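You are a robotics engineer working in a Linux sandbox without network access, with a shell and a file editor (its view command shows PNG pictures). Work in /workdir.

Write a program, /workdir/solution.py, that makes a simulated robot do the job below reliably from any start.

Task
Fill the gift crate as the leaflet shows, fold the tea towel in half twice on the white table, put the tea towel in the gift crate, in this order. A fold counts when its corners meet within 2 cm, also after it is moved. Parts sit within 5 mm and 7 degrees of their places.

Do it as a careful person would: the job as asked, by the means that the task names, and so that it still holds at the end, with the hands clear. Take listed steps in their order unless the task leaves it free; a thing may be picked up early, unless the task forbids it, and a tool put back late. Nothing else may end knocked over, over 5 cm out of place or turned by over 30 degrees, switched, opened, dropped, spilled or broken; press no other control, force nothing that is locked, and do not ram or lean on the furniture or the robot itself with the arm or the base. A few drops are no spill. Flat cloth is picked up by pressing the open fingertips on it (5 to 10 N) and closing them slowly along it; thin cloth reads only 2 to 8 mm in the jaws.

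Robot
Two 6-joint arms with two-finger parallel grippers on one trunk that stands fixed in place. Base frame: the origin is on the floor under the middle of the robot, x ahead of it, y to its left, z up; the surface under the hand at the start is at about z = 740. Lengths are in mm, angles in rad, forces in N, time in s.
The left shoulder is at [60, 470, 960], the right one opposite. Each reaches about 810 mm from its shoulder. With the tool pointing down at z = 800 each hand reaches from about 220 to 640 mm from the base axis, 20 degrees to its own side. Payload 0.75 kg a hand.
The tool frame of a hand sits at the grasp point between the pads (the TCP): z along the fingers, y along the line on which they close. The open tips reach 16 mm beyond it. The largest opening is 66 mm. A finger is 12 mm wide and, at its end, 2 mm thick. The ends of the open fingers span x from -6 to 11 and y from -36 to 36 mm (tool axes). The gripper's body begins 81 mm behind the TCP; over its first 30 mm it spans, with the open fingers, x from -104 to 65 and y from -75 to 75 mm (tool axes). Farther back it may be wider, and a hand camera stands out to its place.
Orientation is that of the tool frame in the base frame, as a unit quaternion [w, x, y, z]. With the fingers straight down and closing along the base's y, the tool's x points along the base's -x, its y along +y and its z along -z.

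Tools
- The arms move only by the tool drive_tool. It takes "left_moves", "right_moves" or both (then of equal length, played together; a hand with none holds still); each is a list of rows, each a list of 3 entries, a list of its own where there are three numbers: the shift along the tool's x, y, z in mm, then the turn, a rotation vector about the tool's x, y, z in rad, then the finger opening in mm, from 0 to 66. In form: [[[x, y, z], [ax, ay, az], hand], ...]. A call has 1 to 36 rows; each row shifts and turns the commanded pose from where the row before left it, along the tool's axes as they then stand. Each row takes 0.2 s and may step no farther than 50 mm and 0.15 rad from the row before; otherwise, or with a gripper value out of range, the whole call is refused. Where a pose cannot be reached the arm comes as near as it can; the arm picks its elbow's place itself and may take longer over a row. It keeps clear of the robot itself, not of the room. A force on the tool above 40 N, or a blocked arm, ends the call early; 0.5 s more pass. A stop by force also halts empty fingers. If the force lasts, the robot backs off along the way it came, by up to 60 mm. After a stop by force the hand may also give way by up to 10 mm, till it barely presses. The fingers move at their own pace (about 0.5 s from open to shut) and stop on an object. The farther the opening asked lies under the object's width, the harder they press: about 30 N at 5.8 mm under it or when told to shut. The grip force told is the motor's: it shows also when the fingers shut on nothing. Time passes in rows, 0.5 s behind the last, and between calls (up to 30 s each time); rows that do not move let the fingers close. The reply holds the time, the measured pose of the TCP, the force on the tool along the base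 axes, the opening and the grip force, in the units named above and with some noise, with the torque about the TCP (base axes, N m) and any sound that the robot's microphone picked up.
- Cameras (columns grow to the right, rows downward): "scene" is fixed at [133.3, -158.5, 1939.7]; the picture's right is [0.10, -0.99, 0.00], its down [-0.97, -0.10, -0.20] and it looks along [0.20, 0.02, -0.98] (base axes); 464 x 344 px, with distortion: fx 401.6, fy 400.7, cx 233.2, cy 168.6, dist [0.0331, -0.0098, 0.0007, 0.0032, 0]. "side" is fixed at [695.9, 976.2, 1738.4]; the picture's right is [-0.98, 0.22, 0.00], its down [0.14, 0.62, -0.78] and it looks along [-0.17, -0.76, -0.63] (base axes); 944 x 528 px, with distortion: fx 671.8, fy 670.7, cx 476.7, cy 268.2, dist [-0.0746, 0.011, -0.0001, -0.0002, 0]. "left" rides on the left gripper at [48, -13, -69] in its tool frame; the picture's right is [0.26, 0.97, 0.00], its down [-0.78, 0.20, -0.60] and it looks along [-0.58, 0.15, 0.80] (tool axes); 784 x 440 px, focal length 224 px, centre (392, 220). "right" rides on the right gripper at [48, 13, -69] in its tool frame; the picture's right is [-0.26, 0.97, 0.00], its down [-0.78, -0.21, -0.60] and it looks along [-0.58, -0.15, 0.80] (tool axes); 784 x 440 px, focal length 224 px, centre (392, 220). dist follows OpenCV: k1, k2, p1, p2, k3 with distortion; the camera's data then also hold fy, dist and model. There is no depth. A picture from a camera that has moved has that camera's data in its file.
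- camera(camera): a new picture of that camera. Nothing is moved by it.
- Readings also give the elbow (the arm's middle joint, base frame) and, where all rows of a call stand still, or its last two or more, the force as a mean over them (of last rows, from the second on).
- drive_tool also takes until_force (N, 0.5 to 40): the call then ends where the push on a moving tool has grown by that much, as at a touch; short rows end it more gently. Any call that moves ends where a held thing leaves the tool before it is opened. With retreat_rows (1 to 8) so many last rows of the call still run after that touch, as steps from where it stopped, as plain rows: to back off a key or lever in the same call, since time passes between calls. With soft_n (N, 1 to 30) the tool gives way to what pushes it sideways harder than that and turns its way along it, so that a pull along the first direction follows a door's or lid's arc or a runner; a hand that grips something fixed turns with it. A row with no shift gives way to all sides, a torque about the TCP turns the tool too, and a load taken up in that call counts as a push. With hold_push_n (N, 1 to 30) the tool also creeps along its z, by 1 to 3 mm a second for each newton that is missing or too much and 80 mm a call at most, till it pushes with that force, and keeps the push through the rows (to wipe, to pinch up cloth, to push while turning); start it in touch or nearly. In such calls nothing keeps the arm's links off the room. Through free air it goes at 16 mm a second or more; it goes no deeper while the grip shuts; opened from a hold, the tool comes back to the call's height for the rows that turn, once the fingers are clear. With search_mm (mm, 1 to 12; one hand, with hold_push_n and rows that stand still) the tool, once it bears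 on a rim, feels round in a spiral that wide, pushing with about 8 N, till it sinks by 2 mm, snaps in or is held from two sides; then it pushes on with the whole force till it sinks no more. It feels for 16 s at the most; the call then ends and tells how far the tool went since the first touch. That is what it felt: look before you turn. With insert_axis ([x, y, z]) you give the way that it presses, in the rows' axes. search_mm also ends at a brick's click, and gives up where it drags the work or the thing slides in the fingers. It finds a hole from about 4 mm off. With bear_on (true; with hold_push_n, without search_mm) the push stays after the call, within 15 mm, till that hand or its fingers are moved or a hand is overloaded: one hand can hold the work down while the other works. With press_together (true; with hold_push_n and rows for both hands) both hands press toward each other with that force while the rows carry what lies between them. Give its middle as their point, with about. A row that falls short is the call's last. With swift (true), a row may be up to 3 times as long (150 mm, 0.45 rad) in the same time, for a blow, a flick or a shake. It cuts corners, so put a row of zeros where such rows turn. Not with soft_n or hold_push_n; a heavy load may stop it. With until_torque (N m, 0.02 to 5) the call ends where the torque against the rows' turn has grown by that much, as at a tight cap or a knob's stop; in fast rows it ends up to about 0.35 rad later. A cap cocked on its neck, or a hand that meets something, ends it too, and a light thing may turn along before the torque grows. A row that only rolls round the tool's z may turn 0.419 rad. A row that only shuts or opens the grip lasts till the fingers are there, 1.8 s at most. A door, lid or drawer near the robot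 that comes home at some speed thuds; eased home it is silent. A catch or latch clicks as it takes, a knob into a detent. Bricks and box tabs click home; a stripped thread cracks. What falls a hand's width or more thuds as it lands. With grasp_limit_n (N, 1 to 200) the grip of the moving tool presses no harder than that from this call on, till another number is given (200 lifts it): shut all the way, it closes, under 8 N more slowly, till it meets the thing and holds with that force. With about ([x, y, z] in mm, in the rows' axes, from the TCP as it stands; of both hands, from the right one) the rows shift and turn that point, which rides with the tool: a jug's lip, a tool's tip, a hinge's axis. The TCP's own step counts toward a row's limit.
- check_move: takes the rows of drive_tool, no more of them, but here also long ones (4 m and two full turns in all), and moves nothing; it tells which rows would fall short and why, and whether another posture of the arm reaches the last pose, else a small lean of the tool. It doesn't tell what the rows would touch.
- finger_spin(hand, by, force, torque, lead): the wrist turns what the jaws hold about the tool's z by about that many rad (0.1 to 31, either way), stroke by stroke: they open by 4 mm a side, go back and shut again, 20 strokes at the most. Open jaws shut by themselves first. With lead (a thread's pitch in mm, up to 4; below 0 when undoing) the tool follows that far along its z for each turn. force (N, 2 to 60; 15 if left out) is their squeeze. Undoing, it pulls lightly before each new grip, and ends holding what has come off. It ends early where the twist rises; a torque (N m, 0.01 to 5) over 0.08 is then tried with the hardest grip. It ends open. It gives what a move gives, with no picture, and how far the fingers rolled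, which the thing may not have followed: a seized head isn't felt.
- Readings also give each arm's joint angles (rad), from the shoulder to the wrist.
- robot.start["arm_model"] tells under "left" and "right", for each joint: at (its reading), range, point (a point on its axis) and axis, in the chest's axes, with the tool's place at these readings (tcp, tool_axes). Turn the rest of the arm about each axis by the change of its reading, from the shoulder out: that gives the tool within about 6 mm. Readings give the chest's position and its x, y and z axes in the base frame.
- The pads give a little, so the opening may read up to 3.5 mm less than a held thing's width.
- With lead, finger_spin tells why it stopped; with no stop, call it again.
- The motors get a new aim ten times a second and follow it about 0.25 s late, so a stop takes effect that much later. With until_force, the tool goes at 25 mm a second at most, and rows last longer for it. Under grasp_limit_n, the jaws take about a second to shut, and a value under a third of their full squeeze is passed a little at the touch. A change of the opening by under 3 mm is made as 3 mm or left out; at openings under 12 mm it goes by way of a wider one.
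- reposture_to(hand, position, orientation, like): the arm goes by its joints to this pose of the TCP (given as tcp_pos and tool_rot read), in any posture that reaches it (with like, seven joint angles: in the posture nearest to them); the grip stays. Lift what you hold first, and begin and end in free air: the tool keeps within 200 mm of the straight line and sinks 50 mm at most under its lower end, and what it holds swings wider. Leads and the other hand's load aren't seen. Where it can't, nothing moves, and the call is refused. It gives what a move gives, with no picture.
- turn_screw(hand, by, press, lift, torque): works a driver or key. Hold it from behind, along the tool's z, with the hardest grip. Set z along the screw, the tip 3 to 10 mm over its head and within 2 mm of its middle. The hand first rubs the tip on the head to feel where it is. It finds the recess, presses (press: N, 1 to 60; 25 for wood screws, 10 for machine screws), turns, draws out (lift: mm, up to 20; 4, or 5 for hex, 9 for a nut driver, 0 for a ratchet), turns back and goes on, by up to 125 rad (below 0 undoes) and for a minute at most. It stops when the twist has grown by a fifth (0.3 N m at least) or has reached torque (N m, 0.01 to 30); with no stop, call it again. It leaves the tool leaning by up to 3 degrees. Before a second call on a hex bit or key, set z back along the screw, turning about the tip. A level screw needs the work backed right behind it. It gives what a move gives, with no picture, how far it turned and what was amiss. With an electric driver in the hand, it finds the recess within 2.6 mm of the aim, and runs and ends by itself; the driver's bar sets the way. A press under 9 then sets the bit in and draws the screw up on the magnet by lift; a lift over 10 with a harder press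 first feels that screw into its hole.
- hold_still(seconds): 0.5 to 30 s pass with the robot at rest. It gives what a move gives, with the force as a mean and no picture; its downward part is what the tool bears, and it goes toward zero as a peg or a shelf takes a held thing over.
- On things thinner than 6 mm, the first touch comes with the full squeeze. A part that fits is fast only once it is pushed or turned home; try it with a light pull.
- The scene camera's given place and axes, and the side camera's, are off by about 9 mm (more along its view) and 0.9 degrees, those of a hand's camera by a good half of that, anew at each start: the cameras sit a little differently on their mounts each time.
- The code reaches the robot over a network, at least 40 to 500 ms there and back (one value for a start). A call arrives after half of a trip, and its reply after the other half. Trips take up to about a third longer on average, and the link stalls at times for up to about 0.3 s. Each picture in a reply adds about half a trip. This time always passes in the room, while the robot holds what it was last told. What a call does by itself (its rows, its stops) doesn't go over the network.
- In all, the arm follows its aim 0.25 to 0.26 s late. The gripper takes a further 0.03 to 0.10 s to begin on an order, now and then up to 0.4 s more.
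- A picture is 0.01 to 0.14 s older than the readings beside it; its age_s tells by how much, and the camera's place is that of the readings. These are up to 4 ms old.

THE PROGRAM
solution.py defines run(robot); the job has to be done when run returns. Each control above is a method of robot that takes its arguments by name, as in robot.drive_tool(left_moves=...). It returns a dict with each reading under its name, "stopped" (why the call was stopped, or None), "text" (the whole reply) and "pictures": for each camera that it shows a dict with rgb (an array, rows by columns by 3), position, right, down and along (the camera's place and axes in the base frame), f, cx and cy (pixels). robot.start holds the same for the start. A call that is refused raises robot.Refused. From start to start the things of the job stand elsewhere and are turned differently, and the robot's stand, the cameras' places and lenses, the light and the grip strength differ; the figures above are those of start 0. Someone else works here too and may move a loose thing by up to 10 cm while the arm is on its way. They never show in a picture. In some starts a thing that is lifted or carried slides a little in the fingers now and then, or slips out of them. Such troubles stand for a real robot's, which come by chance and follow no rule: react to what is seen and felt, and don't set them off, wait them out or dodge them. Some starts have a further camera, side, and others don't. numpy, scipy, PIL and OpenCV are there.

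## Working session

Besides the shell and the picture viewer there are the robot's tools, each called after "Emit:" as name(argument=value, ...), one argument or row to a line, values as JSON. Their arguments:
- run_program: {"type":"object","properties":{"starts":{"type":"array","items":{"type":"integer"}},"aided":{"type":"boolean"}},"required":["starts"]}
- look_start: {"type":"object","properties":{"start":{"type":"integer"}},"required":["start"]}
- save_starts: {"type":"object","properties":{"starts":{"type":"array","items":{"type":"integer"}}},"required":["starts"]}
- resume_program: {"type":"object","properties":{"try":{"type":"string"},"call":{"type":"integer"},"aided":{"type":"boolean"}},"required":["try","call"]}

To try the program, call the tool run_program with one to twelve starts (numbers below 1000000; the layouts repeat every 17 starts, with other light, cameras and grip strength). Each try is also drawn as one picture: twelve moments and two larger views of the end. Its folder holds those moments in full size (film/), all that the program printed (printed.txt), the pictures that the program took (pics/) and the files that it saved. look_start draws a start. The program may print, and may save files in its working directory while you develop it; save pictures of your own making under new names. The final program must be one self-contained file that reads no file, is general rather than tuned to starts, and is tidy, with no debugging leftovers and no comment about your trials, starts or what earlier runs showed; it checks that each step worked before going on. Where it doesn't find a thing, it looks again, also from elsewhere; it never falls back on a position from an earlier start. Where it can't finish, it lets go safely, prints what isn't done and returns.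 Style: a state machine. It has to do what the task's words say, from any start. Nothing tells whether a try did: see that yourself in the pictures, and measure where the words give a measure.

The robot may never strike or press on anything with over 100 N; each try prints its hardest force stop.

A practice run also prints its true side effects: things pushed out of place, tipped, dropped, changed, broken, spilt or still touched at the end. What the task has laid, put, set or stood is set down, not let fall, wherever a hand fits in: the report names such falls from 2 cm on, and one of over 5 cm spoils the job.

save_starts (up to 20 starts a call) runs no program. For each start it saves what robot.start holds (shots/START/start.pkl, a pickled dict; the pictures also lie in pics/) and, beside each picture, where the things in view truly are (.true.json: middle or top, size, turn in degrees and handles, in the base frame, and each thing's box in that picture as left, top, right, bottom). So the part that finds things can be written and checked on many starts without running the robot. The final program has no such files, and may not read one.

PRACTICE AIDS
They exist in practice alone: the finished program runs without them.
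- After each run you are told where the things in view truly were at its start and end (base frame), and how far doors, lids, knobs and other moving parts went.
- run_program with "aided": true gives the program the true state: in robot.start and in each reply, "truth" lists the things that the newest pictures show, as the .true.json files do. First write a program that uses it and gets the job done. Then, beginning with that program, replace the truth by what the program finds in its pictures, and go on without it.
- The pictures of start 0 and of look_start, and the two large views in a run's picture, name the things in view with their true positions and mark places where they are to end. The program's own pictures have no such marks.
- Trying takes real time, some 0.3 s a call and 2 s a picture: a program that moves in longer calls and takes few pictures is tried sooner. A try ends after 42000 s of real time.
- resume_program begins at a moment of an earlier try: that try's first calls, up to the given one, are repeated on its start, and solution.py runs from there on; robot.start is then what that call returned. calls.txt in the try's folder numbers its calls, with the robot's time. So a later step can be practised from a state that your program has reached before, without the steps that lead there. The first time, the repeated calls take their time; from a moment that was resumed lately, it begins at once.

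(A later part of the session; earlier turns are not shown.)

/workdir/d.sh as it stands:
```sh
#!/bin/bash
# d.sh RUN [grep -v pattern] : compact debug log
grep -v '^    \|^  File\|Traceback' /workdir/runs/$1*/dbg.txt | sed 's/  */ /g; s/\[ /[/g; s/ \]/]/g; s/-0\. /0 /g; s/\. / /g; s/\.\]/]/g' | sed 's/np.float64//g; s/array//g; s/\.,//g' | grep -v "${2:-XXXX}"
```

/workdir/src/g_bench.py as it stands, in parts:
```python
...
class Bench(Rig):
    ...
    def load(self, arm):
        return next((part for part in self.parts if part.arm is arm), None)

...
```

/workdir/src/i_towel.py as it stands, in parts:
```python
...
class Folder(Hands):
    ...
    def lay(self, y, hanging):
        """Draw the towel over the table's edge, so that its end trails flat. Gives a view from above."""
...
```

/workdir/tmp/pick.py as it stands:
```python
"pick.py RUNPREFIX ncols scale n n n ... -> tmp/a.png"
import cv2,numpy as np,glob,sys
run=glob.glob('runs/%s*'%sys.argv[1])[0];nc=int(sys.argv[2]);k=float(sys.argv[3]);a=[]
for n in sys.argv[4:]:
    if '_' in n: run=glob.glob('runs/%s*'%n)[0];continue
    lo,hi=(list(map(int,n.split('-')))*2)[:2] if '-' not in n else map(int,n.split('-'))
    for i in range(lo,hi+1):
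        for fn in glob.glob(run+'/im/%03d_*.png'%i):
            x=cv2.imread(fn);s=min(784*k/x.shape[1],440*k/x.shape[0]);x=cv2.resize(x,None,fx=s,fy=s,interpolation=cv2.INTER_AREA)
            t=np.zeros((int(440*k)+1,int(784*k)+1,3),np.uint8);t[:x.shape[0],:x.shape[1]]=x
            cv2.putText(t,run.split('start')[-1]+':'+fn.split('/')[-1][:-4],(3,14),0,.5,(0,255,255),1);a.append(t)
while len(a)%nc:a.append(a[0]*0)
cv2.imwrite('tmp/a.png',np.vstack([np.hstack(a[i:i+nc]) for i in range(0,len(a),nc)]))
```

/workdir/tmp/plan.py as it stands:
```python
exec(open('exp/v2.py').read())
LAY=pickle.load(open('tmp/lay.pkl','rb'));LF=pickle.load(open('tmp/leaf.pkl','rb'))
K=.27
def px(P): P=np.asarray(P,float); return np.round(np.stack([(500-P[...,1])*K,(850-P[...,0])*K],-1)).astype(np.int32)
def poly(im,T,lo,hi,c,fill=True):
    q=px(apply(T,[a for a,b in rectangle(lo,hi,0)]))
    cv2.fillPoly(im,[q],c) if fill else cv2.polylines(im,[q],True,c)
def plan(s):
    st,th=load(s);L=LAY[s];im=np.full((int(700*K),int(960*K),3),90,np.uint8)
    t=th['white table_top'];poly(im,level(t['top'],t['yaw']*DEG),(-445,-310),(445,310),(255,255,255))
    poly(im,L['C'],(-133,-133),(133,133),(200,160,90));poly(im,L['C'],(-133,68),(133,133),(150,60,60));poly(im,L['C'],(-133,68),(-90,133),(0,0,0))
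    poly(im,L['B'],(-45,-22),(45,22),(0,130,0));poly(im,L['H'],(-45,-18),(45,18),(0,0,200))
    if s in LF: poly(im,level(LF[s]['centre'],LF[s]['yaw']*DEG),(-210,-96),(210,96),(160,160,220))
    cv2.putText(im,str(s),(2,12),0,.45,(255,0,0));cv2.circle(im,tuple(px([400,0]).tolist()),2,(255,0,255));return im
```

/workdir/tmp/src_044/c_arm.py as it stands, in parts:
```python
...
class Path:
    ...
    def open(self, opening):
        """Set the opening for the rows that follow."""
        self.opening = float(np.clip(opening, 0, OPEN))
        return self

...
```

View /workdir/tmp/a.png

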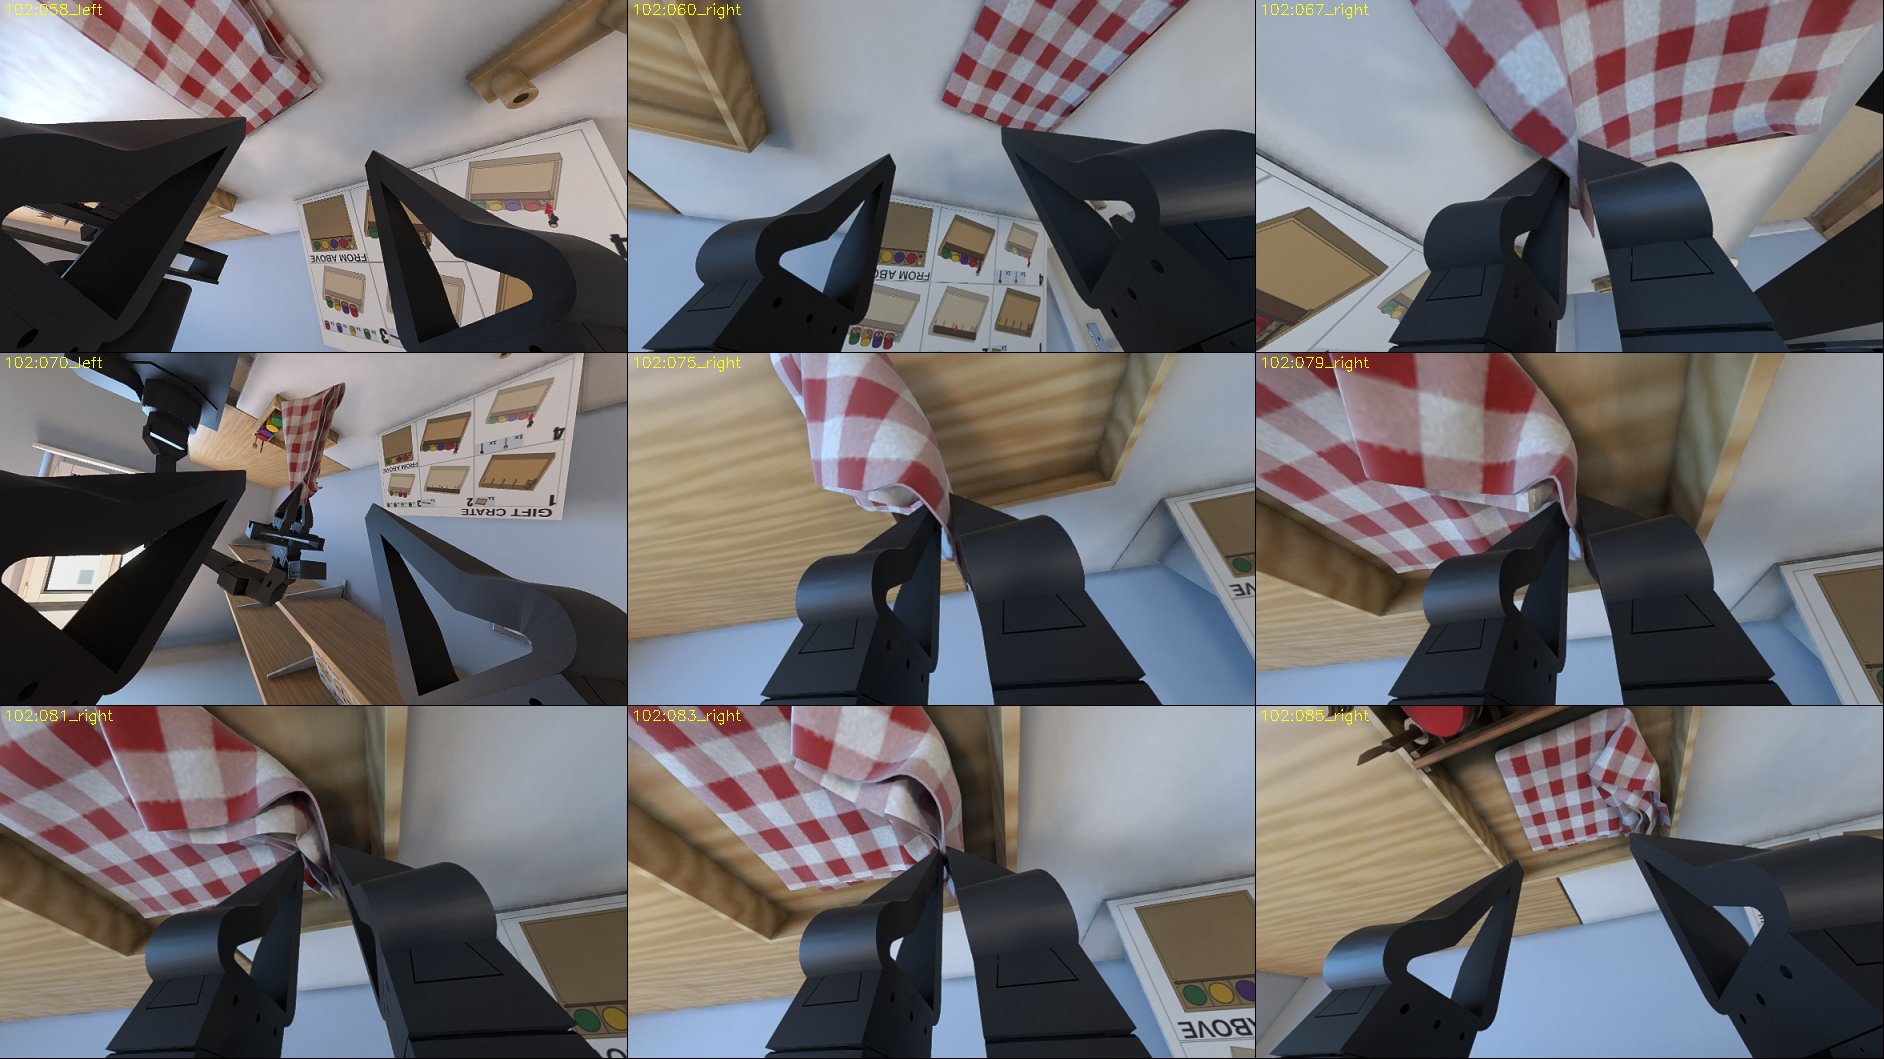

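```bash
cd /workdir; cat tmp/plans.py; python3 - <<'E'
import pickle,numpy as np
L=pickle.load(open('tmp/lay.pkl','rb'))
print(type(L), (list(L.values()) if isinstance(L,dict) else L)[0].keys())
for i,l in (L.items() if isinstance(L,dict) else enumerate(L)):
    for k,v in l.items():
        if 'crate' in k and 'div' not in k:
            print(i,k,np.round(v[:3,3]),round(np.degrees(np.arctan2(v[1,0],v[0,0]))))
E
./d.sh 034 ' off \|route' | cut -c1-220 | tail -32; ls runs/034*/im | tail -20
```

```text
exec(open('tmp/plan.py').read())
save('tmp/a.png',grid([plan(s) for s in range(17)],6))
for s in range(17):
    L=LAY[s];print(s,'crate',L['C'][:2,3].round(),round(heading(L['C'][:3,0])/DEG),'holder',L['H'][:2,3].round(),'block',L['B'][:2,3].round(),'table',load(s)[1]['white table_top']['top'][:2])
<class 'dict'> dict_keys(['C', 'H', 'B', 'red jar', 'purple jar', 'yellow jar', 'green jar'])
[31 671s] drew [2.8, 3.4] [321 68 1069] [391 -69 1070] | [312 85 1065] [317 86 798] [313 97 812] [314 77 1070]
[32 673s] drew [2.8, 3.4] [355 75 1070] [355 -78 1070] | [354 93 1068] [360 95 799] [358 108 815] [352 85 1071]
[35 673s] == SECOND_FOLD
[36 676s] drew [2.8, 3.4] [257 96 1061] [256 -55 1061] | [257 115 1058] [235 120 791] [235 132 807] [254 107 1062]
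[37 679s] drew [2.8, 3.4] [180 96 1056] [179 -56 1055] | [180 115 1052] [186 118 784] [182 131 800] [178 108 1056]
[38 680s] drew [2.8, 3.4] [180 96 970] [179 -54 970] | [180 115 967] [189 113 698] [192 129 714] [178 107 971]
[39 685s] drew [2.8, 3.4] [475 97 855] [475 -55 855] | [474 114 854] [274 127 741] [296 144 744] [472 105 857]
[40 685s] laid 216.0 107.6 -14.0
[40 685s] corner None True [274 128] -40 11 true [0 -1 1]
[40 685s] corner None True [276 -67] 48 7 true [-2 194 1]
[41 688s] drew [2.8, 3.4] [367 104 802] [367 -40 803] | [367 122 802] [273 127 741] [295 144 745] [365 114 805]
[41 688s] aim ('left', ([330 101 744]), -101, 28) ('right', ([329 -38 743]), -89, 7)
[43 691s] corner left False [273 130] -40 10 true [0 -3 1]
[44 691s] corner right False [269 -69] 50 0 true [64 178 31]
[44 691s] aim ('left', ([306 101 744]), -101, 28) ('right', ([305 -38 743]), -89, 7)
[49 697s] opened [5.8 -3.3 3.3 -0.6 -0.4 0.4] [3.7 1.9 2.8 0.2 -0.4 -0.2] [306 121 745] [278 128 741] [304 145 743] [293 120 744] [13, 31, 29, 27, 24, 17]
[52 700s] FOLDED [304 122 746] [278 128 741] [303 145 743] [291 120 744] [13, 30, 27, 27, 23, 15]
[54 704s] sides [155.4656982421875, 213.6683349609375]
[54 704s] == STOW
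[56 708s] aim ('right', ([351 -47 745]), 1, 7)
[60 716s] pressed (2.8, ([4 -4 -1]), 11) [297 122 746] [273 126 741] [297 143 743] [287 119 744]
[62 719s] lifted [2.8] [296 123 746] [272 127 741] [297 144 743] [286 120 744]
[63 725s] drew [2.8] [470 -323 813] | [393 -187 746] [369 -187 741] [390 -166 743] [383 -191 744]
[66 734s] drew [2.8] [472 -579 807] | [393 -423 750] [384 -425 747] [413 -397 750] [389 -422 748]
[69 736s] drew [2.8] [473 -557 768] | [393 -423 750] [384 -424 747] [413 -397 750] [388 -422 748]
[71 736s] LOW [60 47 10] [59 56 7] [85 27 10] [61 52 8] [5, 39, 9, 35, 32, 4]
[72 743s] drew [2.8] [468 -312 1033] | [412 -314 845] [399 -318 847] [431 -311 815] [407 -314 847]
[75 753s] drew [2.8] [474 -556 769] | [401 -419 747] [382 -426 747] [421 -392 749] [394 -414 749]
[79 757s] STOWED [63 39 7] [57 58 7] [89 19 9] [69 46 9] [8, 51, 20, 34, 32, 17]
[79 757s] == INSPECT
[81 761s] inspect 3034 [-126.22 -112.96 20] [84.28 58.9 20] [([-1 0 0 0 0]), ([0.8, 1 , -0.5, 22 , 0]), ([0.2, 2 , -0.5, 85 , 0]), ([0.8, 0 , -0.5, 53 , 0]), ([1.8, 0 , -0.5, 69 , 0]), ([1 , 0.5, 0.1, 0 , 0]), ([1 , 0.5,
[81 761s] == RETURN_BLOCK
035_side.png
040_scene.png
043_left.png
044_right.png
048_left.png
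049_right.png
051_left.png
052_right.png
054_scene.png
056_right.png
062_right.png
065_left.png
067_scene.png
068_right.png
070_right.png
071_scene.png
074_left.png
076_right.png
079_right.png
081_scene.png
```

```bash
cd /workdir; python3 tmp/pick.py 034 3 0.8 62 65 67 68 70 71 74 76 79; cp tmp/a.png tmp/b.png; PYTHONPATH=. python3 tmp/plans.py
```

```text
Traceback (most recent call last):
  File "/workdir/tmp/plans.py", line 1, in <module>
    exec(open('tmp/plan.py').read())
    ~~~~^^^^^^^^^^^^^^^^^^^^^^^^^^^^
  File "<string>", line 1, in <module>
  File "<string>", line 2, in <module>
  File "/workdir/lib0.py", line 1, in <module>
    import pickle, json, glob, numpy as np, cv2
ModuleNotFoundError: No module named 'cv2'
```

View /workdir/tmp/b.png

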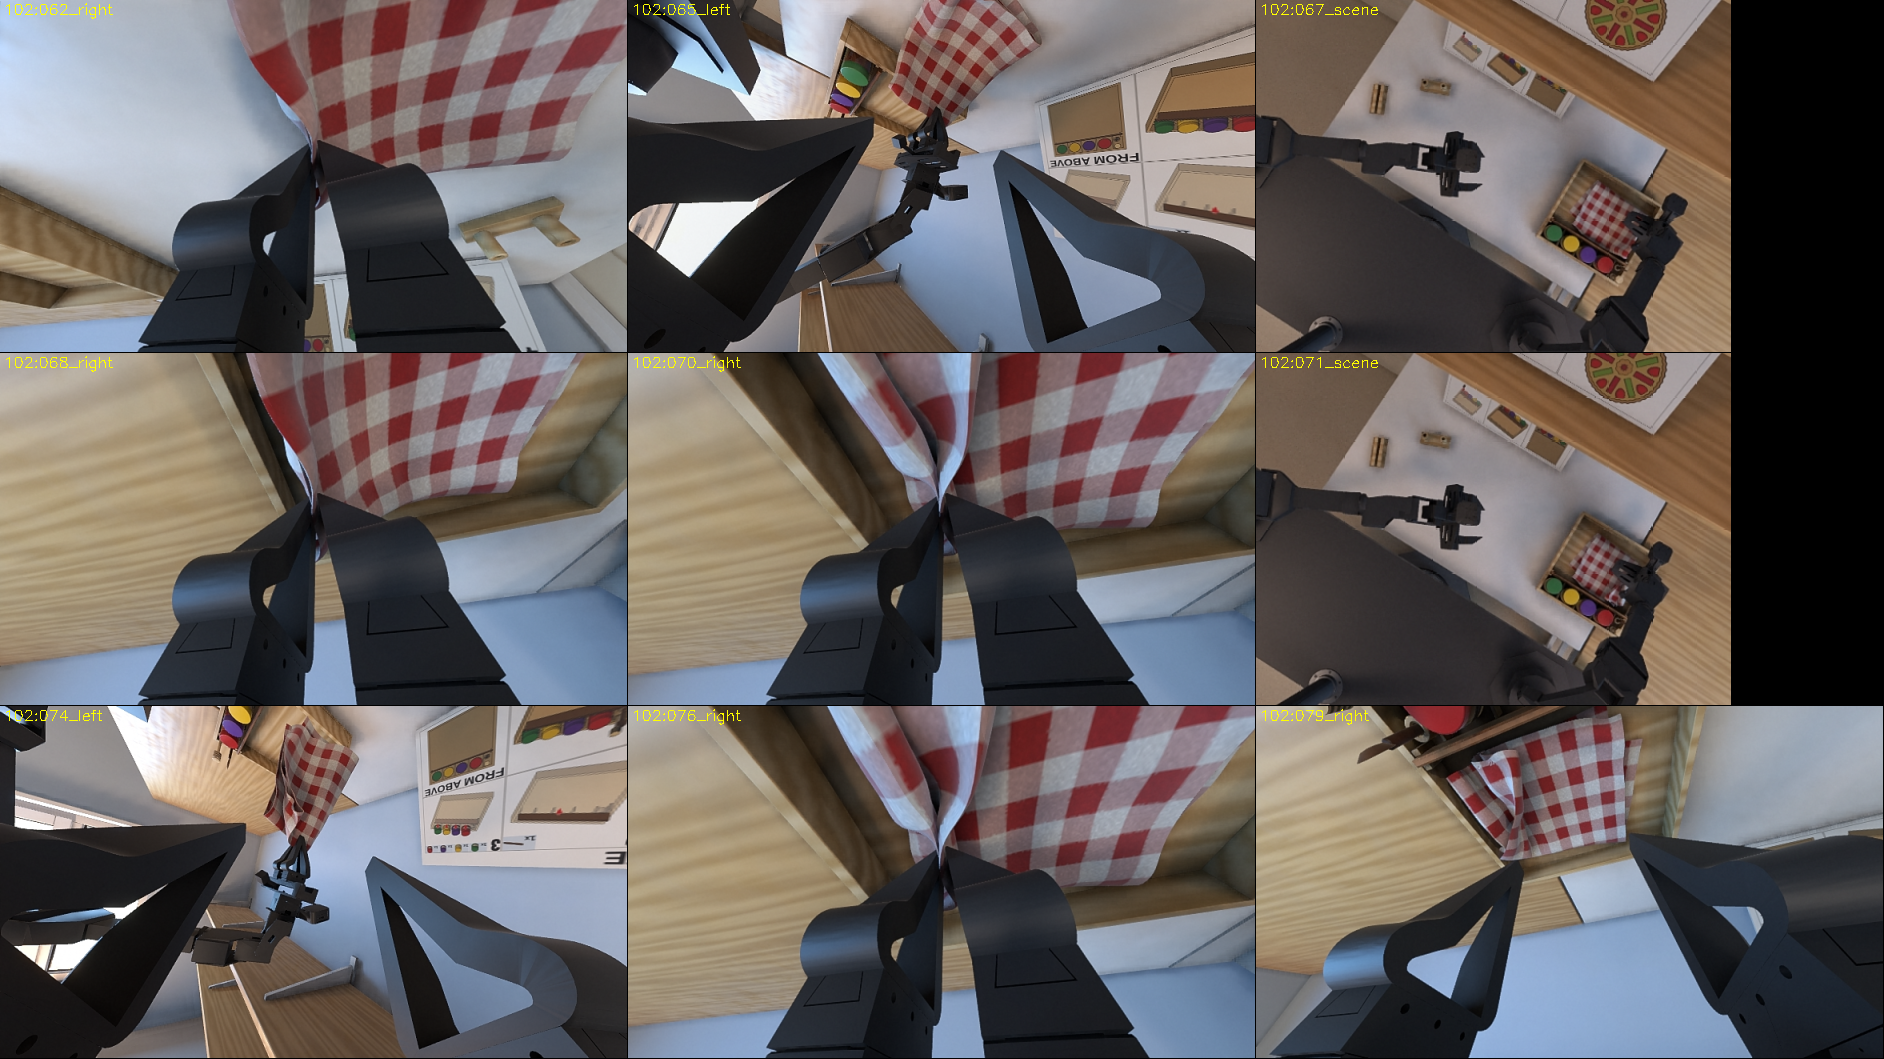

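View /workdir/tmp/a.png

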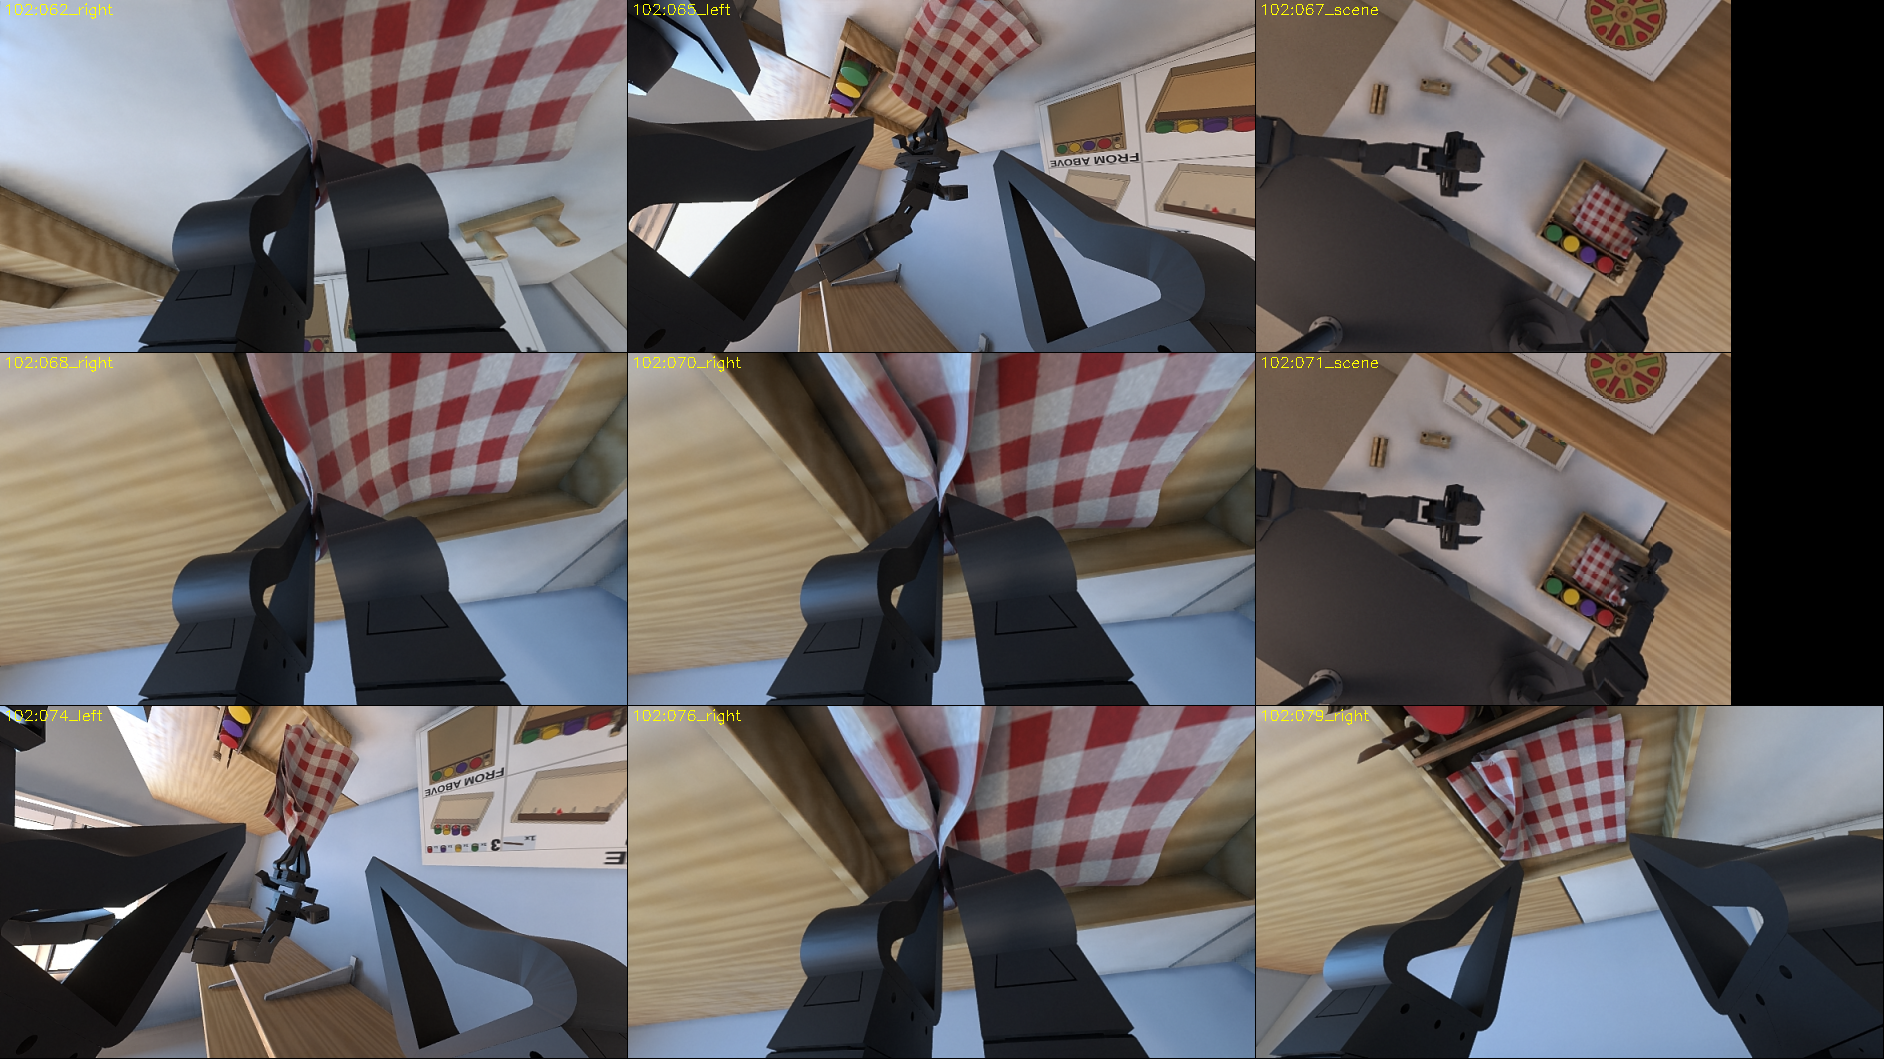

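```bash
cd /workdir; PYTHONPATH=.:$PYTHONPATH python3 tmp/plans.py; cat tmp/plan.py | head -20
```

```text
0 crate [ 435. -477.] 89 holder [527. 138.] block [405. 265.] table [530.0, -100.0]
1 crate [ 430. -234.] -93 holder [592. 327.] block [413. 341.] table [580.0, 50.0]
2 crate [ 435. -332.] -92 holder [601. 223.] block [410. 299.] table [580.0, -50.0]
3 crate [ 482. -356.] -179 holder [709. 413.] block [405. 380.] table [580.0, 50.0]
4 crate [ 423. -270.] 93 holder [591. 346.] block [379. 354.] table [530.0, 0.0]
5 crate [ 410. -189.] -174 holder [590. 254.] block [413. 340.] table [530.0, 0.0]
6 crate [ 618. -385.] -56 holder [644. 424.] block [406. 348.] table [580.0, 50.0]
7 crate [ 444. -220.] -6 holder [626. 325.] block [461. 216.] table [580.0, -50.0]
8 crate [ 439. -323.] -102 holder [609. 355.] block [429. 268.] table [530.0, 0.0]
9 crate [ 429. -357.] 98 holder [578. 374.] block [433. 318.] table [530.0, 0.0]
10 crate [ 416. -375.] 85 holder [607. 374.] block [442. 295.] table [530.0, 0.0]
11 crate [ 416. -197.] 88 holder [628. 282.] block [433. 356.] table [580.0, 0.0]
12 crate [ 420. -261.] 86 holder [538. 286.] block [370. 301.] table [530.0, 0.0]
13 crate [ 393. -295.] -89 holder [592. 292.] block [424. 367.] table [530.0, 0.0]
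14 crate [ 438. -345.] -91 holder [628. 234.] block [473. 301.] table [580.0, -50.0]
15 crate [ 460. -175.] 10 holder [632. 363.] block [419. 278.] table [530.0, 0.0]
16 crate [ 399. -280.] -91 holder [588. 276.] block [413. 239.] table [530.0, -50.0]
exec(open('exp/v2.py').read())
LAY=pickle.load(open('tmp/lay.pkl','rb'));LF=pickle.load(open('tmp/leaf.pkl','rb'))
K=.27
def px(P): P=np.asarray(P,float); return np.round(np.stack([(500-P[...,1])*K,(850-P[...,0])*K],-1)).astype(np.int32)
def poly(im,T,lo,hi,c,fill=True):
    q=px(apply(T,[a for a,b in rectangle(lo,hi,0)]))
    cv2.fillPoly(im,[q],c) if fill else cv2.polylines(im,[q],True,c)
def plan(s):
    st,th=load(s);L=LAY[s];im=np.full((int(700*K),int(960*K),3),90,np.uint8)
    t=th['white table_top'];poly(im,level(t['top'],t['yaw']*DEG),(-445,-310),(445,310),(255,255,255))
    poly(im,L['C'],(-133,-133),(133,133),(200,160,90));poly(im,L['C'],(-133,68),(133,133),(150,60,60));poly(im,L['C'],(-133,68),(-90,133),(0,0,0))
    poly(im,L['B'],(-45,-22),(45,22),(0,130,0));poly(im,L['H'],(-45,-18),(45,18),(0,0,200))
    if s in LF: poly(im,level(LF[s]['centre'],LF[s]['yaw']*DEG),(-210,-96),(210,96),(160,160,220))
    cv2.putText(im,str(s),(2,12),0,.45,(255,0,0));cv2.circle(im,tuple(px([400,0]).tolist()),2,(255,0,255));return im
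```

View /workdir/tmp/a.png

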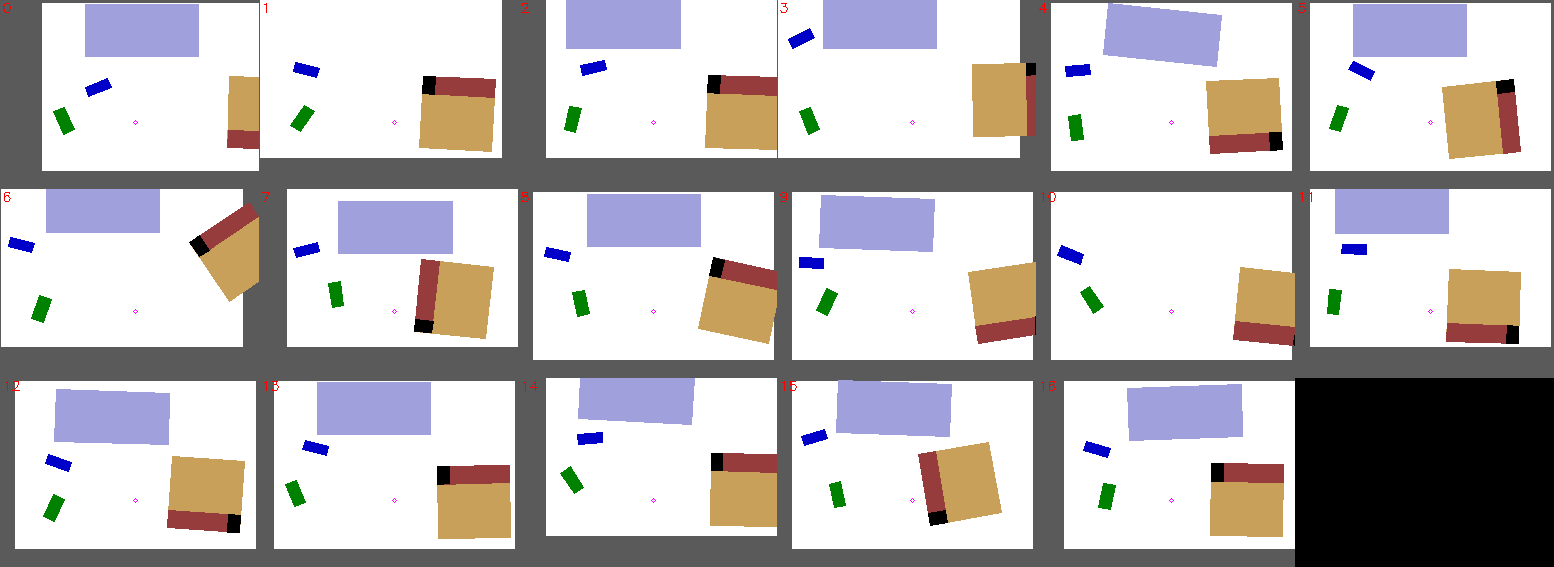

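```bash
cd /workdir; cat exp/q2.py; ./d.sh 033 ' off \|route\|corner' | cut -c1-200 | tail -22; ./d.sh 045 ' off \|route' | cut -c1-200 | tail -22
```

```text
def straddle(f, arm, edge, away, bite, depth, drop, share, step, out=9):
    b = f.bench; W = bite + out
    P = Pinch(edge - bite * away, [heading(away) + math.pi / 2 * (1 if away[1] < 0 else -1)], W, away, drop); T = f.aim({arm: P})[arm]
    steps = {arm: [(shifted(opened(T, P, o), share * (W - max(o, 4)) * away), o) for o in (*np.arange(W, 13, -step), 0)]}
    b.go(arm, shifted(steps[arm][0][0], 40 * UP), W)
    (p,) = f.pressing(steps, depth)
    try:
        if step < 6:
            h = copy.copy(p); k = len(p.rows) - 4; h.rows, p.rows = p.rows[:k], p.rows[k:]; f.play(h); b.look(arm)
        f.play(p.wait(1))
    except Trouble: f.play(Path(arm).open(0).wait(1))
    b.look(arm); I = [0, 3] if away[1] < 0 else [1, 2]
    a = (arm.width, g6(gap(steps[arm][-1][0], arm.pose))[:3].round(), round(arm.force[2]), *(own()[I] + (3, -2, 0) - edge))
    b.run(Path(arm).line(shifted(T, 25 * UP), 12).by(45 * UP - 15 * away, 25).wait(2)); b.look(arm); h = own()[I, 2] - 740
    b.run(Path(arm).line(shifted(T, 25 * UP), 25).line(shifted(T, 1 * UP), 12).open(W).add(shifted(T, 1 * UP + 12 * away)).by(40 * UP, 14)); b.look(arm)
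    dbg('RES', *a, '| held', h, arm.width, '| after', *(own()[I] + (3, -2, 0) - edge))
def trials(job):
    f, b = job.folder, job.bench
    f.first_fold()
    for t in ((36, 3, 2.6, 0.5, 20), (36, 3, 2.0, 0, 4), (36, 4, 2.0, 1, 4), (36, 3, 2.0, 0, 14), (46, 3, 2.0, 0.5, 4), (36, 7, 1.0, 0.5, 4)):
        for s in (-1, 1):
            C = own() + (3, -2, 0); I = [0, 3] if s < 0 else [1, 2]; dbg('TRIAL', 'RL'[s > 0], t, 'top-low', (C[I[1]] - C[I[0]])[:2] * (1, s))
            straddle(f, f.left, vec(C[I, 0].max() + 28, s * (s * C[I, 1]).max(), 740), s * EY, *t)
def run(robot):
    job = restore(robot, '022_start102', 339); job.bench.look(); guarded(lambda: trials(job))
[66 713s] RES 8.6 [6 3 -0] 5 [-22 -13 2] [-18 -13 3] | held [21 72] 45.2 | after [-42 32 7] [-25 32 37]
[66 713s] TRIAL L (36, 4, 2.0, 1, 4) top-low [-11 -17]
[66 713s] aim ('left', ([276 138 743]), 0, 7)
[77 728s] RES 8.6 [1 -6 1] 5 [-15 -12 24] [-33 -12 15] | held [88 79] 44.6 | after [-30 -6 10] [-37 -29 19]
[77 728s] TRIAL R (36, 3, 2.0, 0, 14) top-low [20 -38]
[77 728s] aim ('left', ([273 13 743]), 0, 7)
[86 740s] RES 6.0 [-2 -3 2] 3 [-40 24 31] [-7 52 16] | held [93 68] 45.2 | after [-52 8 14] [-28 72 17]
[86 740s] TRIAL L (36, 3, 2.0, 0, 14) top-low [-17 -28]
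[86 740s] aim ('left', ([276 148 743]), 0, 7)
[95 752s] RES 3.0 [2 0 0] 11 [-20 -18 14] [-42 -39 8] | held [87 74] 45.6 | after [-30 -3 9] [-46 -38 7]
[95 752s] TRIAL R (46, 3, 2.0, 0.5, 4) top-low [24 -66]
[95 752s] aim ('left', ([273 31 743]), 0, 7)
[106 767s] RES 7.0 [3 0 2] 2 [-27 -21 1] [-25 42 14] | held [72 69] 55.2 | after [-35 -9 1] [-32 77 21]
[106 767s] TRIAL L (46, 3, 2.0, 0.5, 4) top-low [-7 -26]
[106 767s] aim ('left', ([258 135 743]), 0, 7)
[117 783s] RES 3.2 [4 0 0] 2 [-11 -5 16] [-28 -18 27] | held [87 95] 54.4 | after [-18 12 1] [-41 -23 10]
[117 783s] TRIAL R (36, 7, 1.0, 0.5, 4) top-low [-1 -97]
[117 783s] aim ('left', ([263 14 743]), 0, 7)
[128 797s] RES 0.0 [4 1 2] 7 [-46 0 3] [-39 71 24] | held [1 19] 44.6 | after [-49 -18 0] [-40 60 20]
[128 797s] TRIAL L (36, 7, 1.0, 0.5, 4) top-low [-14 -34]
[128 797s] aim ('left', ([245 131 742]), 0, 0)
[139 812s] RES 8.0 [1 -5 1] 8 [-20 -9 25] [-38 -41 2] | held [94 53] 44.4 | after [-30 9 3] [-45 -40 5]
[49 703s] stroked [438 -187 741] [436 -178 747] [437 -185 746] [447 -185 744] [9, 7, 11, 10, 5, 13]
[51 707s] FOLDED [156.09239196777344, 209.35174560546875] [438 -187 741] [436 -178 747] [437 -185 746] [447 -185 744] [9, 7, 11, 10, 5, 13]
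[51 707s] == TAKE_FOLDED
[51 707s] shove 0.6 0.1 29.72
[56 724s] SHOVED [238 -177 741] [244 -171 747] [240 -175 745] [242 -185 744] [9, 6, 10, 10, 4, 14]
[58 726s] corner left True [446 -28] -134 5 true [-202 -143 7]
[60 728s] corner right True [454 -176] 135 6 true [-210 5 7]
[61 732s] aim ('right', ([406 -110 744]), 93, 7)
[65 741s] pressed (5.2, 21.9, ([9 -1 0]), 9) [244 -176 741] [254 -170 747] [245 -174 746] [247 -184 744]
[67 744s] lifted [4.4] [238 -175 741] [249 -169 747] [240 -173 746] [242 -183 744]
[67 744s] == STOW
[68 749s] drew [4.4] [316 -151 1057] | [317 -168 847] [308 -188 888] [302 -206 879] [326 -210 875]
[70 752s] HUNG [50, 20, 48, 26, 53, 32]
[71 758s] drew [4.0] [470 -313 999] | [441 -322 787] [424 -306 830] [408 -297 819] [398 -320 816]
[73 762s] drew [4.0] [471 -434 869] | [436 -317 741] [421 -324 758] [403 -324 746] [397 -349 741]
[74 762s] HALF [50, 20, 24, 27, 33, 37]
[75 766s] drew [4.0] [474 -544 760] | [424 -359 762] [409 -391 753] [391 -384 751] [382 -384 748]
[76 766s] LAID [50, 19, 36, 9, 42, 28]
[79 771s] STOWED [123 16 22] [91 31 13] [99 49 11] [99 58 8] [50, 19, 36, 9, 42, 28]
[79 771s] == INSPECT
[81 774s] inspect 3468 [-101.62 -122.24 20] [123 51.92 20] [([-1 0 0 0 0]), ([0.8, 1 , -0.5, 22 , 0]), ([0.2, 2 , -0.5, 85 , 0]), ([0.8, 0 , -0.5, 53 , 0]), ([1.8, 0 , -0.5, 69 , 0]), ([1 , 0.5, 0.1, 
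[81 774s] == RETURN_CRATE
```

```bash
cd /workdir; cat src/g_bench.py
```

```text
# --------------------------------------------------------------------------
# The bench: what stands where, and moving and looking among it
# --------------------------------------------------------------------------

WORK_AREA, CELL = ((190, -680), (810, 520)), 3.0
FLOOR = floor_plan(*WORK_AREA, CELL, TABLE)


def near(T, reach):
    return T[:2, 3] - reach, T[:2, 3] + reach


def at_floor(grid, points):
    """The values under points of a grid that is laid out like FLOOR."""
    return sample(grid, (np.asarray(points) - FLOOR[0, 0])[:, 1::-1] / CELL)


def standing(T, z=TABLE):
    return level(at_height(T[:3, 3], z), heading(T[:3, 0]))


def table_edges(view):
    """Where the white table ends toward the robot, and on the left."""
    light = np.nan_to_num(view.read(view.shades.min(-1), FLOOR), nan=-3)
    x, y = FLOOR[:, 0, 0], FLOOR[0, :, 1]
    along_x = np.percentile(light[:, abs(y) < 330], 70, axis=1)
    along_y = np.percentile(light[abs(x - 460) < 150], 70, axis=0)
    rise, fall = (ndimage.gaussian_filter1d(np.exp(profile), 2, order=1) for profile in (along_x, along_y))
    return x[(rise * (x < 340)).argmax()], y[(fall * (y > 250)).argmin()]


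class Bench(Rig):
    def __init__(self, robot):
        super().__init__(robot)
        self.parts = leaflet_parts()
        self.marks = {}  # model: landmark, for the things that stand still
        self.fixtures = {}  # model: pose, for the holder, the leaflet and the block
        self.heap = None  # the room that the crumpled towel takes up
        self.edges = None  # the table's near x and its left y

    @property
    def crate(self):
        return self.marks[CRATE].pose

    def other(self, arm):
        return self.left if arm is self.right else self.right

    def nearest(self, point):
        return self.left if point[1] > 0 else self.right

    def ground(self, point):
        """The height of what a thing at this point rests on."""
        return TABLE + Crate.FLOOR * (abs(apply(inv(self.crate), point)[:2]).max() < Crate.INNER)

    def forget(self, part):
        """The part, with its stand, no longer serves as a landmark."""
        self.marks = {model: mark for model, mark in self.marks.items() if part.model not in model.members}

    def load(self, arm):
        return next((part for part in self.parts if part.arm is arm), None)

    def things(self, without=None):
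        """The rigid things on the table, each with its pose."""
        found = list(self.fixtures.items())
        found += [(part.model, part.pose) for part in self.parts
                  if part.pose is not None and part is not without and not part.packed]
        if CRATE in self.marks:
            found += [(CRATE, self.crate)] + [(part.model, self.crate @ part.home) for part in self.parts if part.packed]
        return found

    def obstacles(self, without=None):
        return [(ROOM, pose())] + self.things(without)

    def surroundings(self, arm):
        """All that an arm has to pass: the obstacles, the towel, and the other arm with its load."""
        other = self.other(arm)
        found, load = self.obstacles() + [(hand(round(other.width)), other.pose)], self.load(other)
        found += [(Solid(other.parts()[-2]), pose())]
        found += [] if self.heap is None else [(self.heap, pose())]
        return found + ([] if load is None else [(load.model, other.pose @ load.in_hand)])

    def free_space(self, things):
        """For each point of FLOOR, how far it is from these things and from the table's edges."""
        free = ((FLOOR[..., 0] > self.edges[0]) & (FLOOR[..., 1] < self.edges[1])).astype(np.uint8)
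        for solid, T in things:
            cells = (apply(T, solid.points) - FLOOR[0, 0])[:, 1::-1] / CELL
            cv2.fillConvexPoly(free, cv2.convexHull(cells.round().astype(np.int32)), 0)
        return ndimage.distance_transform_edt(free) * CELL

    def way(self, arm, T, opening=None):
        return route(arm, T, arm.opening if opening is None else opening, self.load(arm), self.surroundings(arm))

    def go(self, arm, T, opening=None):
        self.move(self.way(arm, T, opening))

    def aside(self, arm):
        """The way to a place where the arm covers nothing."""
        return self.way(arm, pose((280, 690 * arm.outward, 990), downward(0.3 * arm.outward)))

    def park(self):
        self.move(*map(self.aside, self.arms))

    def make_way(self, arm, T, reach):
        if norm(arm.pose[:3, 3] - T[:3, 3]) < reach:
            self.move(self.aside(arm))

    def squeeze(self, arm, opening):
        self.move(Path(arm).open(opening).wait(1))

    def withdraw(self, arm, d, step=12.0):
        """Go straight by d, as far as that is in reach."""
        ends = [shifted(arm.goal, share * d) for share in (1, 0.6, 0.3)]
        self.move(Path(arm).line(next((T for T in ends if arm.strain(T) < math.inf), ends[-1]), step))

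    def peek(self, arm, point, distance, yaw=0.0, lean=0.25):
        self.go(arm, gaze(arm, point, distance, yaw, lean), OPEN)
        return self.look(arm)

    def mark(self, model, view, fit):
        self.marks[model] = self.survey.landmark(fit.pose)
        self.sighted(view, self.marks[model], fit)

    def recognise(self, view, model, shift=4.0, turn=0.015):
        """Look for a standing thing where it was, and learn from it. Tells whether it shows there."""
        pivot = None if view.arm is None else pose(view.arm.pose[:3, 3])
        fit = model.fit(view, self.marks[model].pose, shift, turn, pivot)
        seen = fit.merit > 0.5 and fit.used.mean() > (0.15 if model is CRATE else 0.5)
        dbg('  rec', view.arm and view.arm.side, model.colour, len(model.parts), fit.count, fit.merit, g6(fit.x)) if fit.count else 0  # DEV
        if seen:
            self.sighted(view, self.marks[model], fit)
        return seen

    def observe(self, view, first=None):
        """Learn from all the standing things in a view, beginning with one that may be far off."""
        if view.arm is not None and view.arm.width > 50:
            self.seat_camera(view)
        if first is None or self.recognise(view, first, 7.0, 0.035):
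            for model in [model for model in self.marks if model is not first]:
                self.recognise(view, model)

    def search(self, find, arm=None, last=None):
        """Look for a thing where it was last, then from above, then from all around. Gives view and fit."""
        def views():
            if arm is not None:
                yield self.peek(arm, at_height(last[:3, 3], TABLE), 330), near(last, 150)
            self.park()
            yield self.look(), WORK_AREA
            for x, y in itertools.product((620, 380), (330, 110, -110, -330, -550)):
                seeker, other = self.arms if y > 0 else self.arms[::-1]
                if not self.load(seeker):
                    self.move(self.aside(other))
                    yield self.peek(seeker, vec(x, y, TABLE), 380), near(pose((x, y, 0)), 230)
        for view, area in views():
            fit = find(view, *area)
            dbg('  search', view.arm and view.arm.side, fit and fit.merit, fit and fit.pose[:3, 3])  # DEV
            if fit is not None:
                return view, fit
        raise Trouble("it is nowhere to be seen")

    def acquire(self, arm, model, find, distance):
        """First sight of a landmark by a hand whose camera may still be off by some degrees."""
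        place = self.marks[model].pose
        for yaw, lean in ((0, 0.1), (0.5, 0.3), (-0.5, 0.3)):
            view = self.peek(arm, place[:3, 3], distance, yaw, lean)
            rough = find(view, *near(place, 90))
            guesses = [place]
            if rough is not None:
                turn = wrap(heading(rough.pose[:3, 0]) - heading(place[:3, 0]), math.pi / 2)
                guesses.append(level(rough.pose[:3, 3], heading(place[:3, 0]) + turn))
            fit = max((model.fit(view, guess, shift, 0.05, pose(pivot[:3, 3])) for guess in guesses
                       for shift, pivot in ((18, arm.pose), (10, guess))), key=lambda fit: fit.merit)
            dbg('  acquire', arm.side, rough and rough.merit, fit.count, fit.merit, g6(fit.x))  # DEV
            if fit.merit > 0.45 and fit.used.mean() > 0.4:
                return view, fit
        raise Trouble("the hand's camera does not show it")

    def locate_crate(self):
        """Find the crate and which way it faces, and calibrate the right arm on it."""
        def weigh(view, fit):
            pivot = None if view.arm is None else pose(view.arm.pose[:3, 3])
            first = fit.pose @ QUARTERS[-round(heading((inv(mark.first) @ fit.pose)[:3, 0]) / (math.pi / 2))]
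            fits = [CRATE.fit(view, first @ turn, 2, 0.008, pivot) for turn in QUARTERS]
            best = max(fits, key=lambda fit: fit.merit)
            dbg('  crate', fit.count, [round(f.merit, 2) for f in fits], g6(fit.x))  # DEV
            if best.merit > 0.5:
                self.sighted(view, mark, best)
            merits[:] += [fit.merit for fit in fits]
            mark.turn = QUARTERS[merits.argmax()]
        self.marks.pop(CRATE, None)
        view, fit = self.search(find_crate)
        mark, merits = self.survey.landmark(fit.pose), np.zeros(4)
        self.marks[CRATE] = mark
        weigh(view, fit)
        weigh(*self.acquire(self.right, CRATE, find_crate, 330))
        for distance, yaw, lean in ((280, 0.7, 0.5), (250, 1.6, 0.1), (250, -0.6, -0.1), (220, -1.5, 0.5)):
            view = self.peek(self.right, self.crate[:3, 3], distance, yaw, lean)
            self.seat_camera(view)
            weigh(view, CRATE.fit(view, self.crate, 7, 0.035, pose(self.right.pose[:3, 3])))

    def follow_crate(self):
        """See from above whether the crate has been moved."""
        self.park()
        view, before = self.masked(self.look()), self.crate
        fit = find_crate(view, *near(before, 130))
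        if fit is not None:
            turned = min((fit.pose @ turn for turn in QUARTERS), key=lambda T: norm(gap(before, T)[3:]))
            dbg('  follow', g6(gap(before, turned)))  # DEV
            if norm(gap(before, turned) * (1, 1, 0, 0, 0, 150)) > 8:
                self.mark(CRATE, view, CRATE.fit(view, standing(turned), (4, 4, 1), 0.012))

    def masked(self, view, without=None):
        """The view with all the parts hidden that are packed or held."""
        view, placed = copy.copy(view), []
        for part in self.parts:
            if part is not without and (part.packed or part.arm is not None):
                T = self.crate @ part.home if part.packed else part.arm.pose @ part.in_hand
                placed += [apply(T, piece) for piece in part.model.parts]
        view.hidden = view.hidden | view.cover(placed, 3)
        return view

    def towel_pixels(self, view):
        """The largest patches of red checks in a view, as a mask."""
        jars = view.cover([apply(T, model.points) for model, T in self.things() if model in JARS.values()], 3)
        red = (view.shades @ vec(1, -1.8, 0.8) > 0.11) & (view.shades[..., 0] > -1.9) & (view.hidden | jars == 0)
        labels, count = ndimage.label(red, np.ones((3, 3)))
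        sizes = np.r_[0, np.bincount(labels.ravel())[1:]]
        return (ndimage.binary_fill_holes((sizes > max(150, sizes.max() / 6))[labels]) > view.hidden).astype(np.uint8)

    def towel_points(self, view, area=WORK_AREA, cell=CELL, z=TABLE + 2):
        """The points of a level grid that the towel covers."""
        plan = floor_plan(*area, cell, z)
        return plan[sample(255 * self.towel_pixels(view), view.project(plan)) > 127]

    def look_at_crate(self, arm):
        """A view of the crate, in which it lies exactly where it is thought to stand. Follows it if it has slid."""
        view = self.look(arm)
        bare = self.masked(view)
        fit = CRATE.fit(bare, self.crate, (4, 4, 2), 0.012, pose(arm.pose[:3, 3]))
        dbg('  crate', arm.side, fit.count, fit.merit, g6(fit.x))  # DEV
        if fit.count >= 15 and fit.score > 0.38:
            if arm is self.right and (norm(fit.x[:2]) > 2.5 or abs(fit.x[5]) > 0.012):
                self.mark(CRATE, bare, fit)
            else:
                self.sighted(bare, self.marks[CRATE], fit)
            view.T = bare.T if arm is self.right else self.crate @ inv(fit.pose) @ bare.T
        elif fit.count >= 15 and arm is self.right:
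            raise Trouble("the crate is not where it was")
        return view

    def check_load(self, part, *views):
        """Make sure that the hand still holds the part, and measure how."""
        arm = part.arm
        if not part.grip.fits(arm.width):
            raise Trouble("it is not in the fingers")
        belief = Belief(arm.pose @ part.in_hand, (2, 0.6, 2), (0.015, 0.05, 0.015), arm.pose @ pose(TIP - 6 * UP))
        for view in views or [self.look(arm)]:
            fit = part.model.refit(self.masked(view, part), belief, self.crate if views else None)
            dbg('  load', view.arm.side, part.name, arm.width, fit.count, fit.merit, g6(fit.x), 'err', err(part, fit.pose), rel_err(self, part, fit.pose))  # DEV
            if fit.merit > 0.35:
                belief = fit
        part.in_hand = inv(arm.pose) @ belief.pose
```

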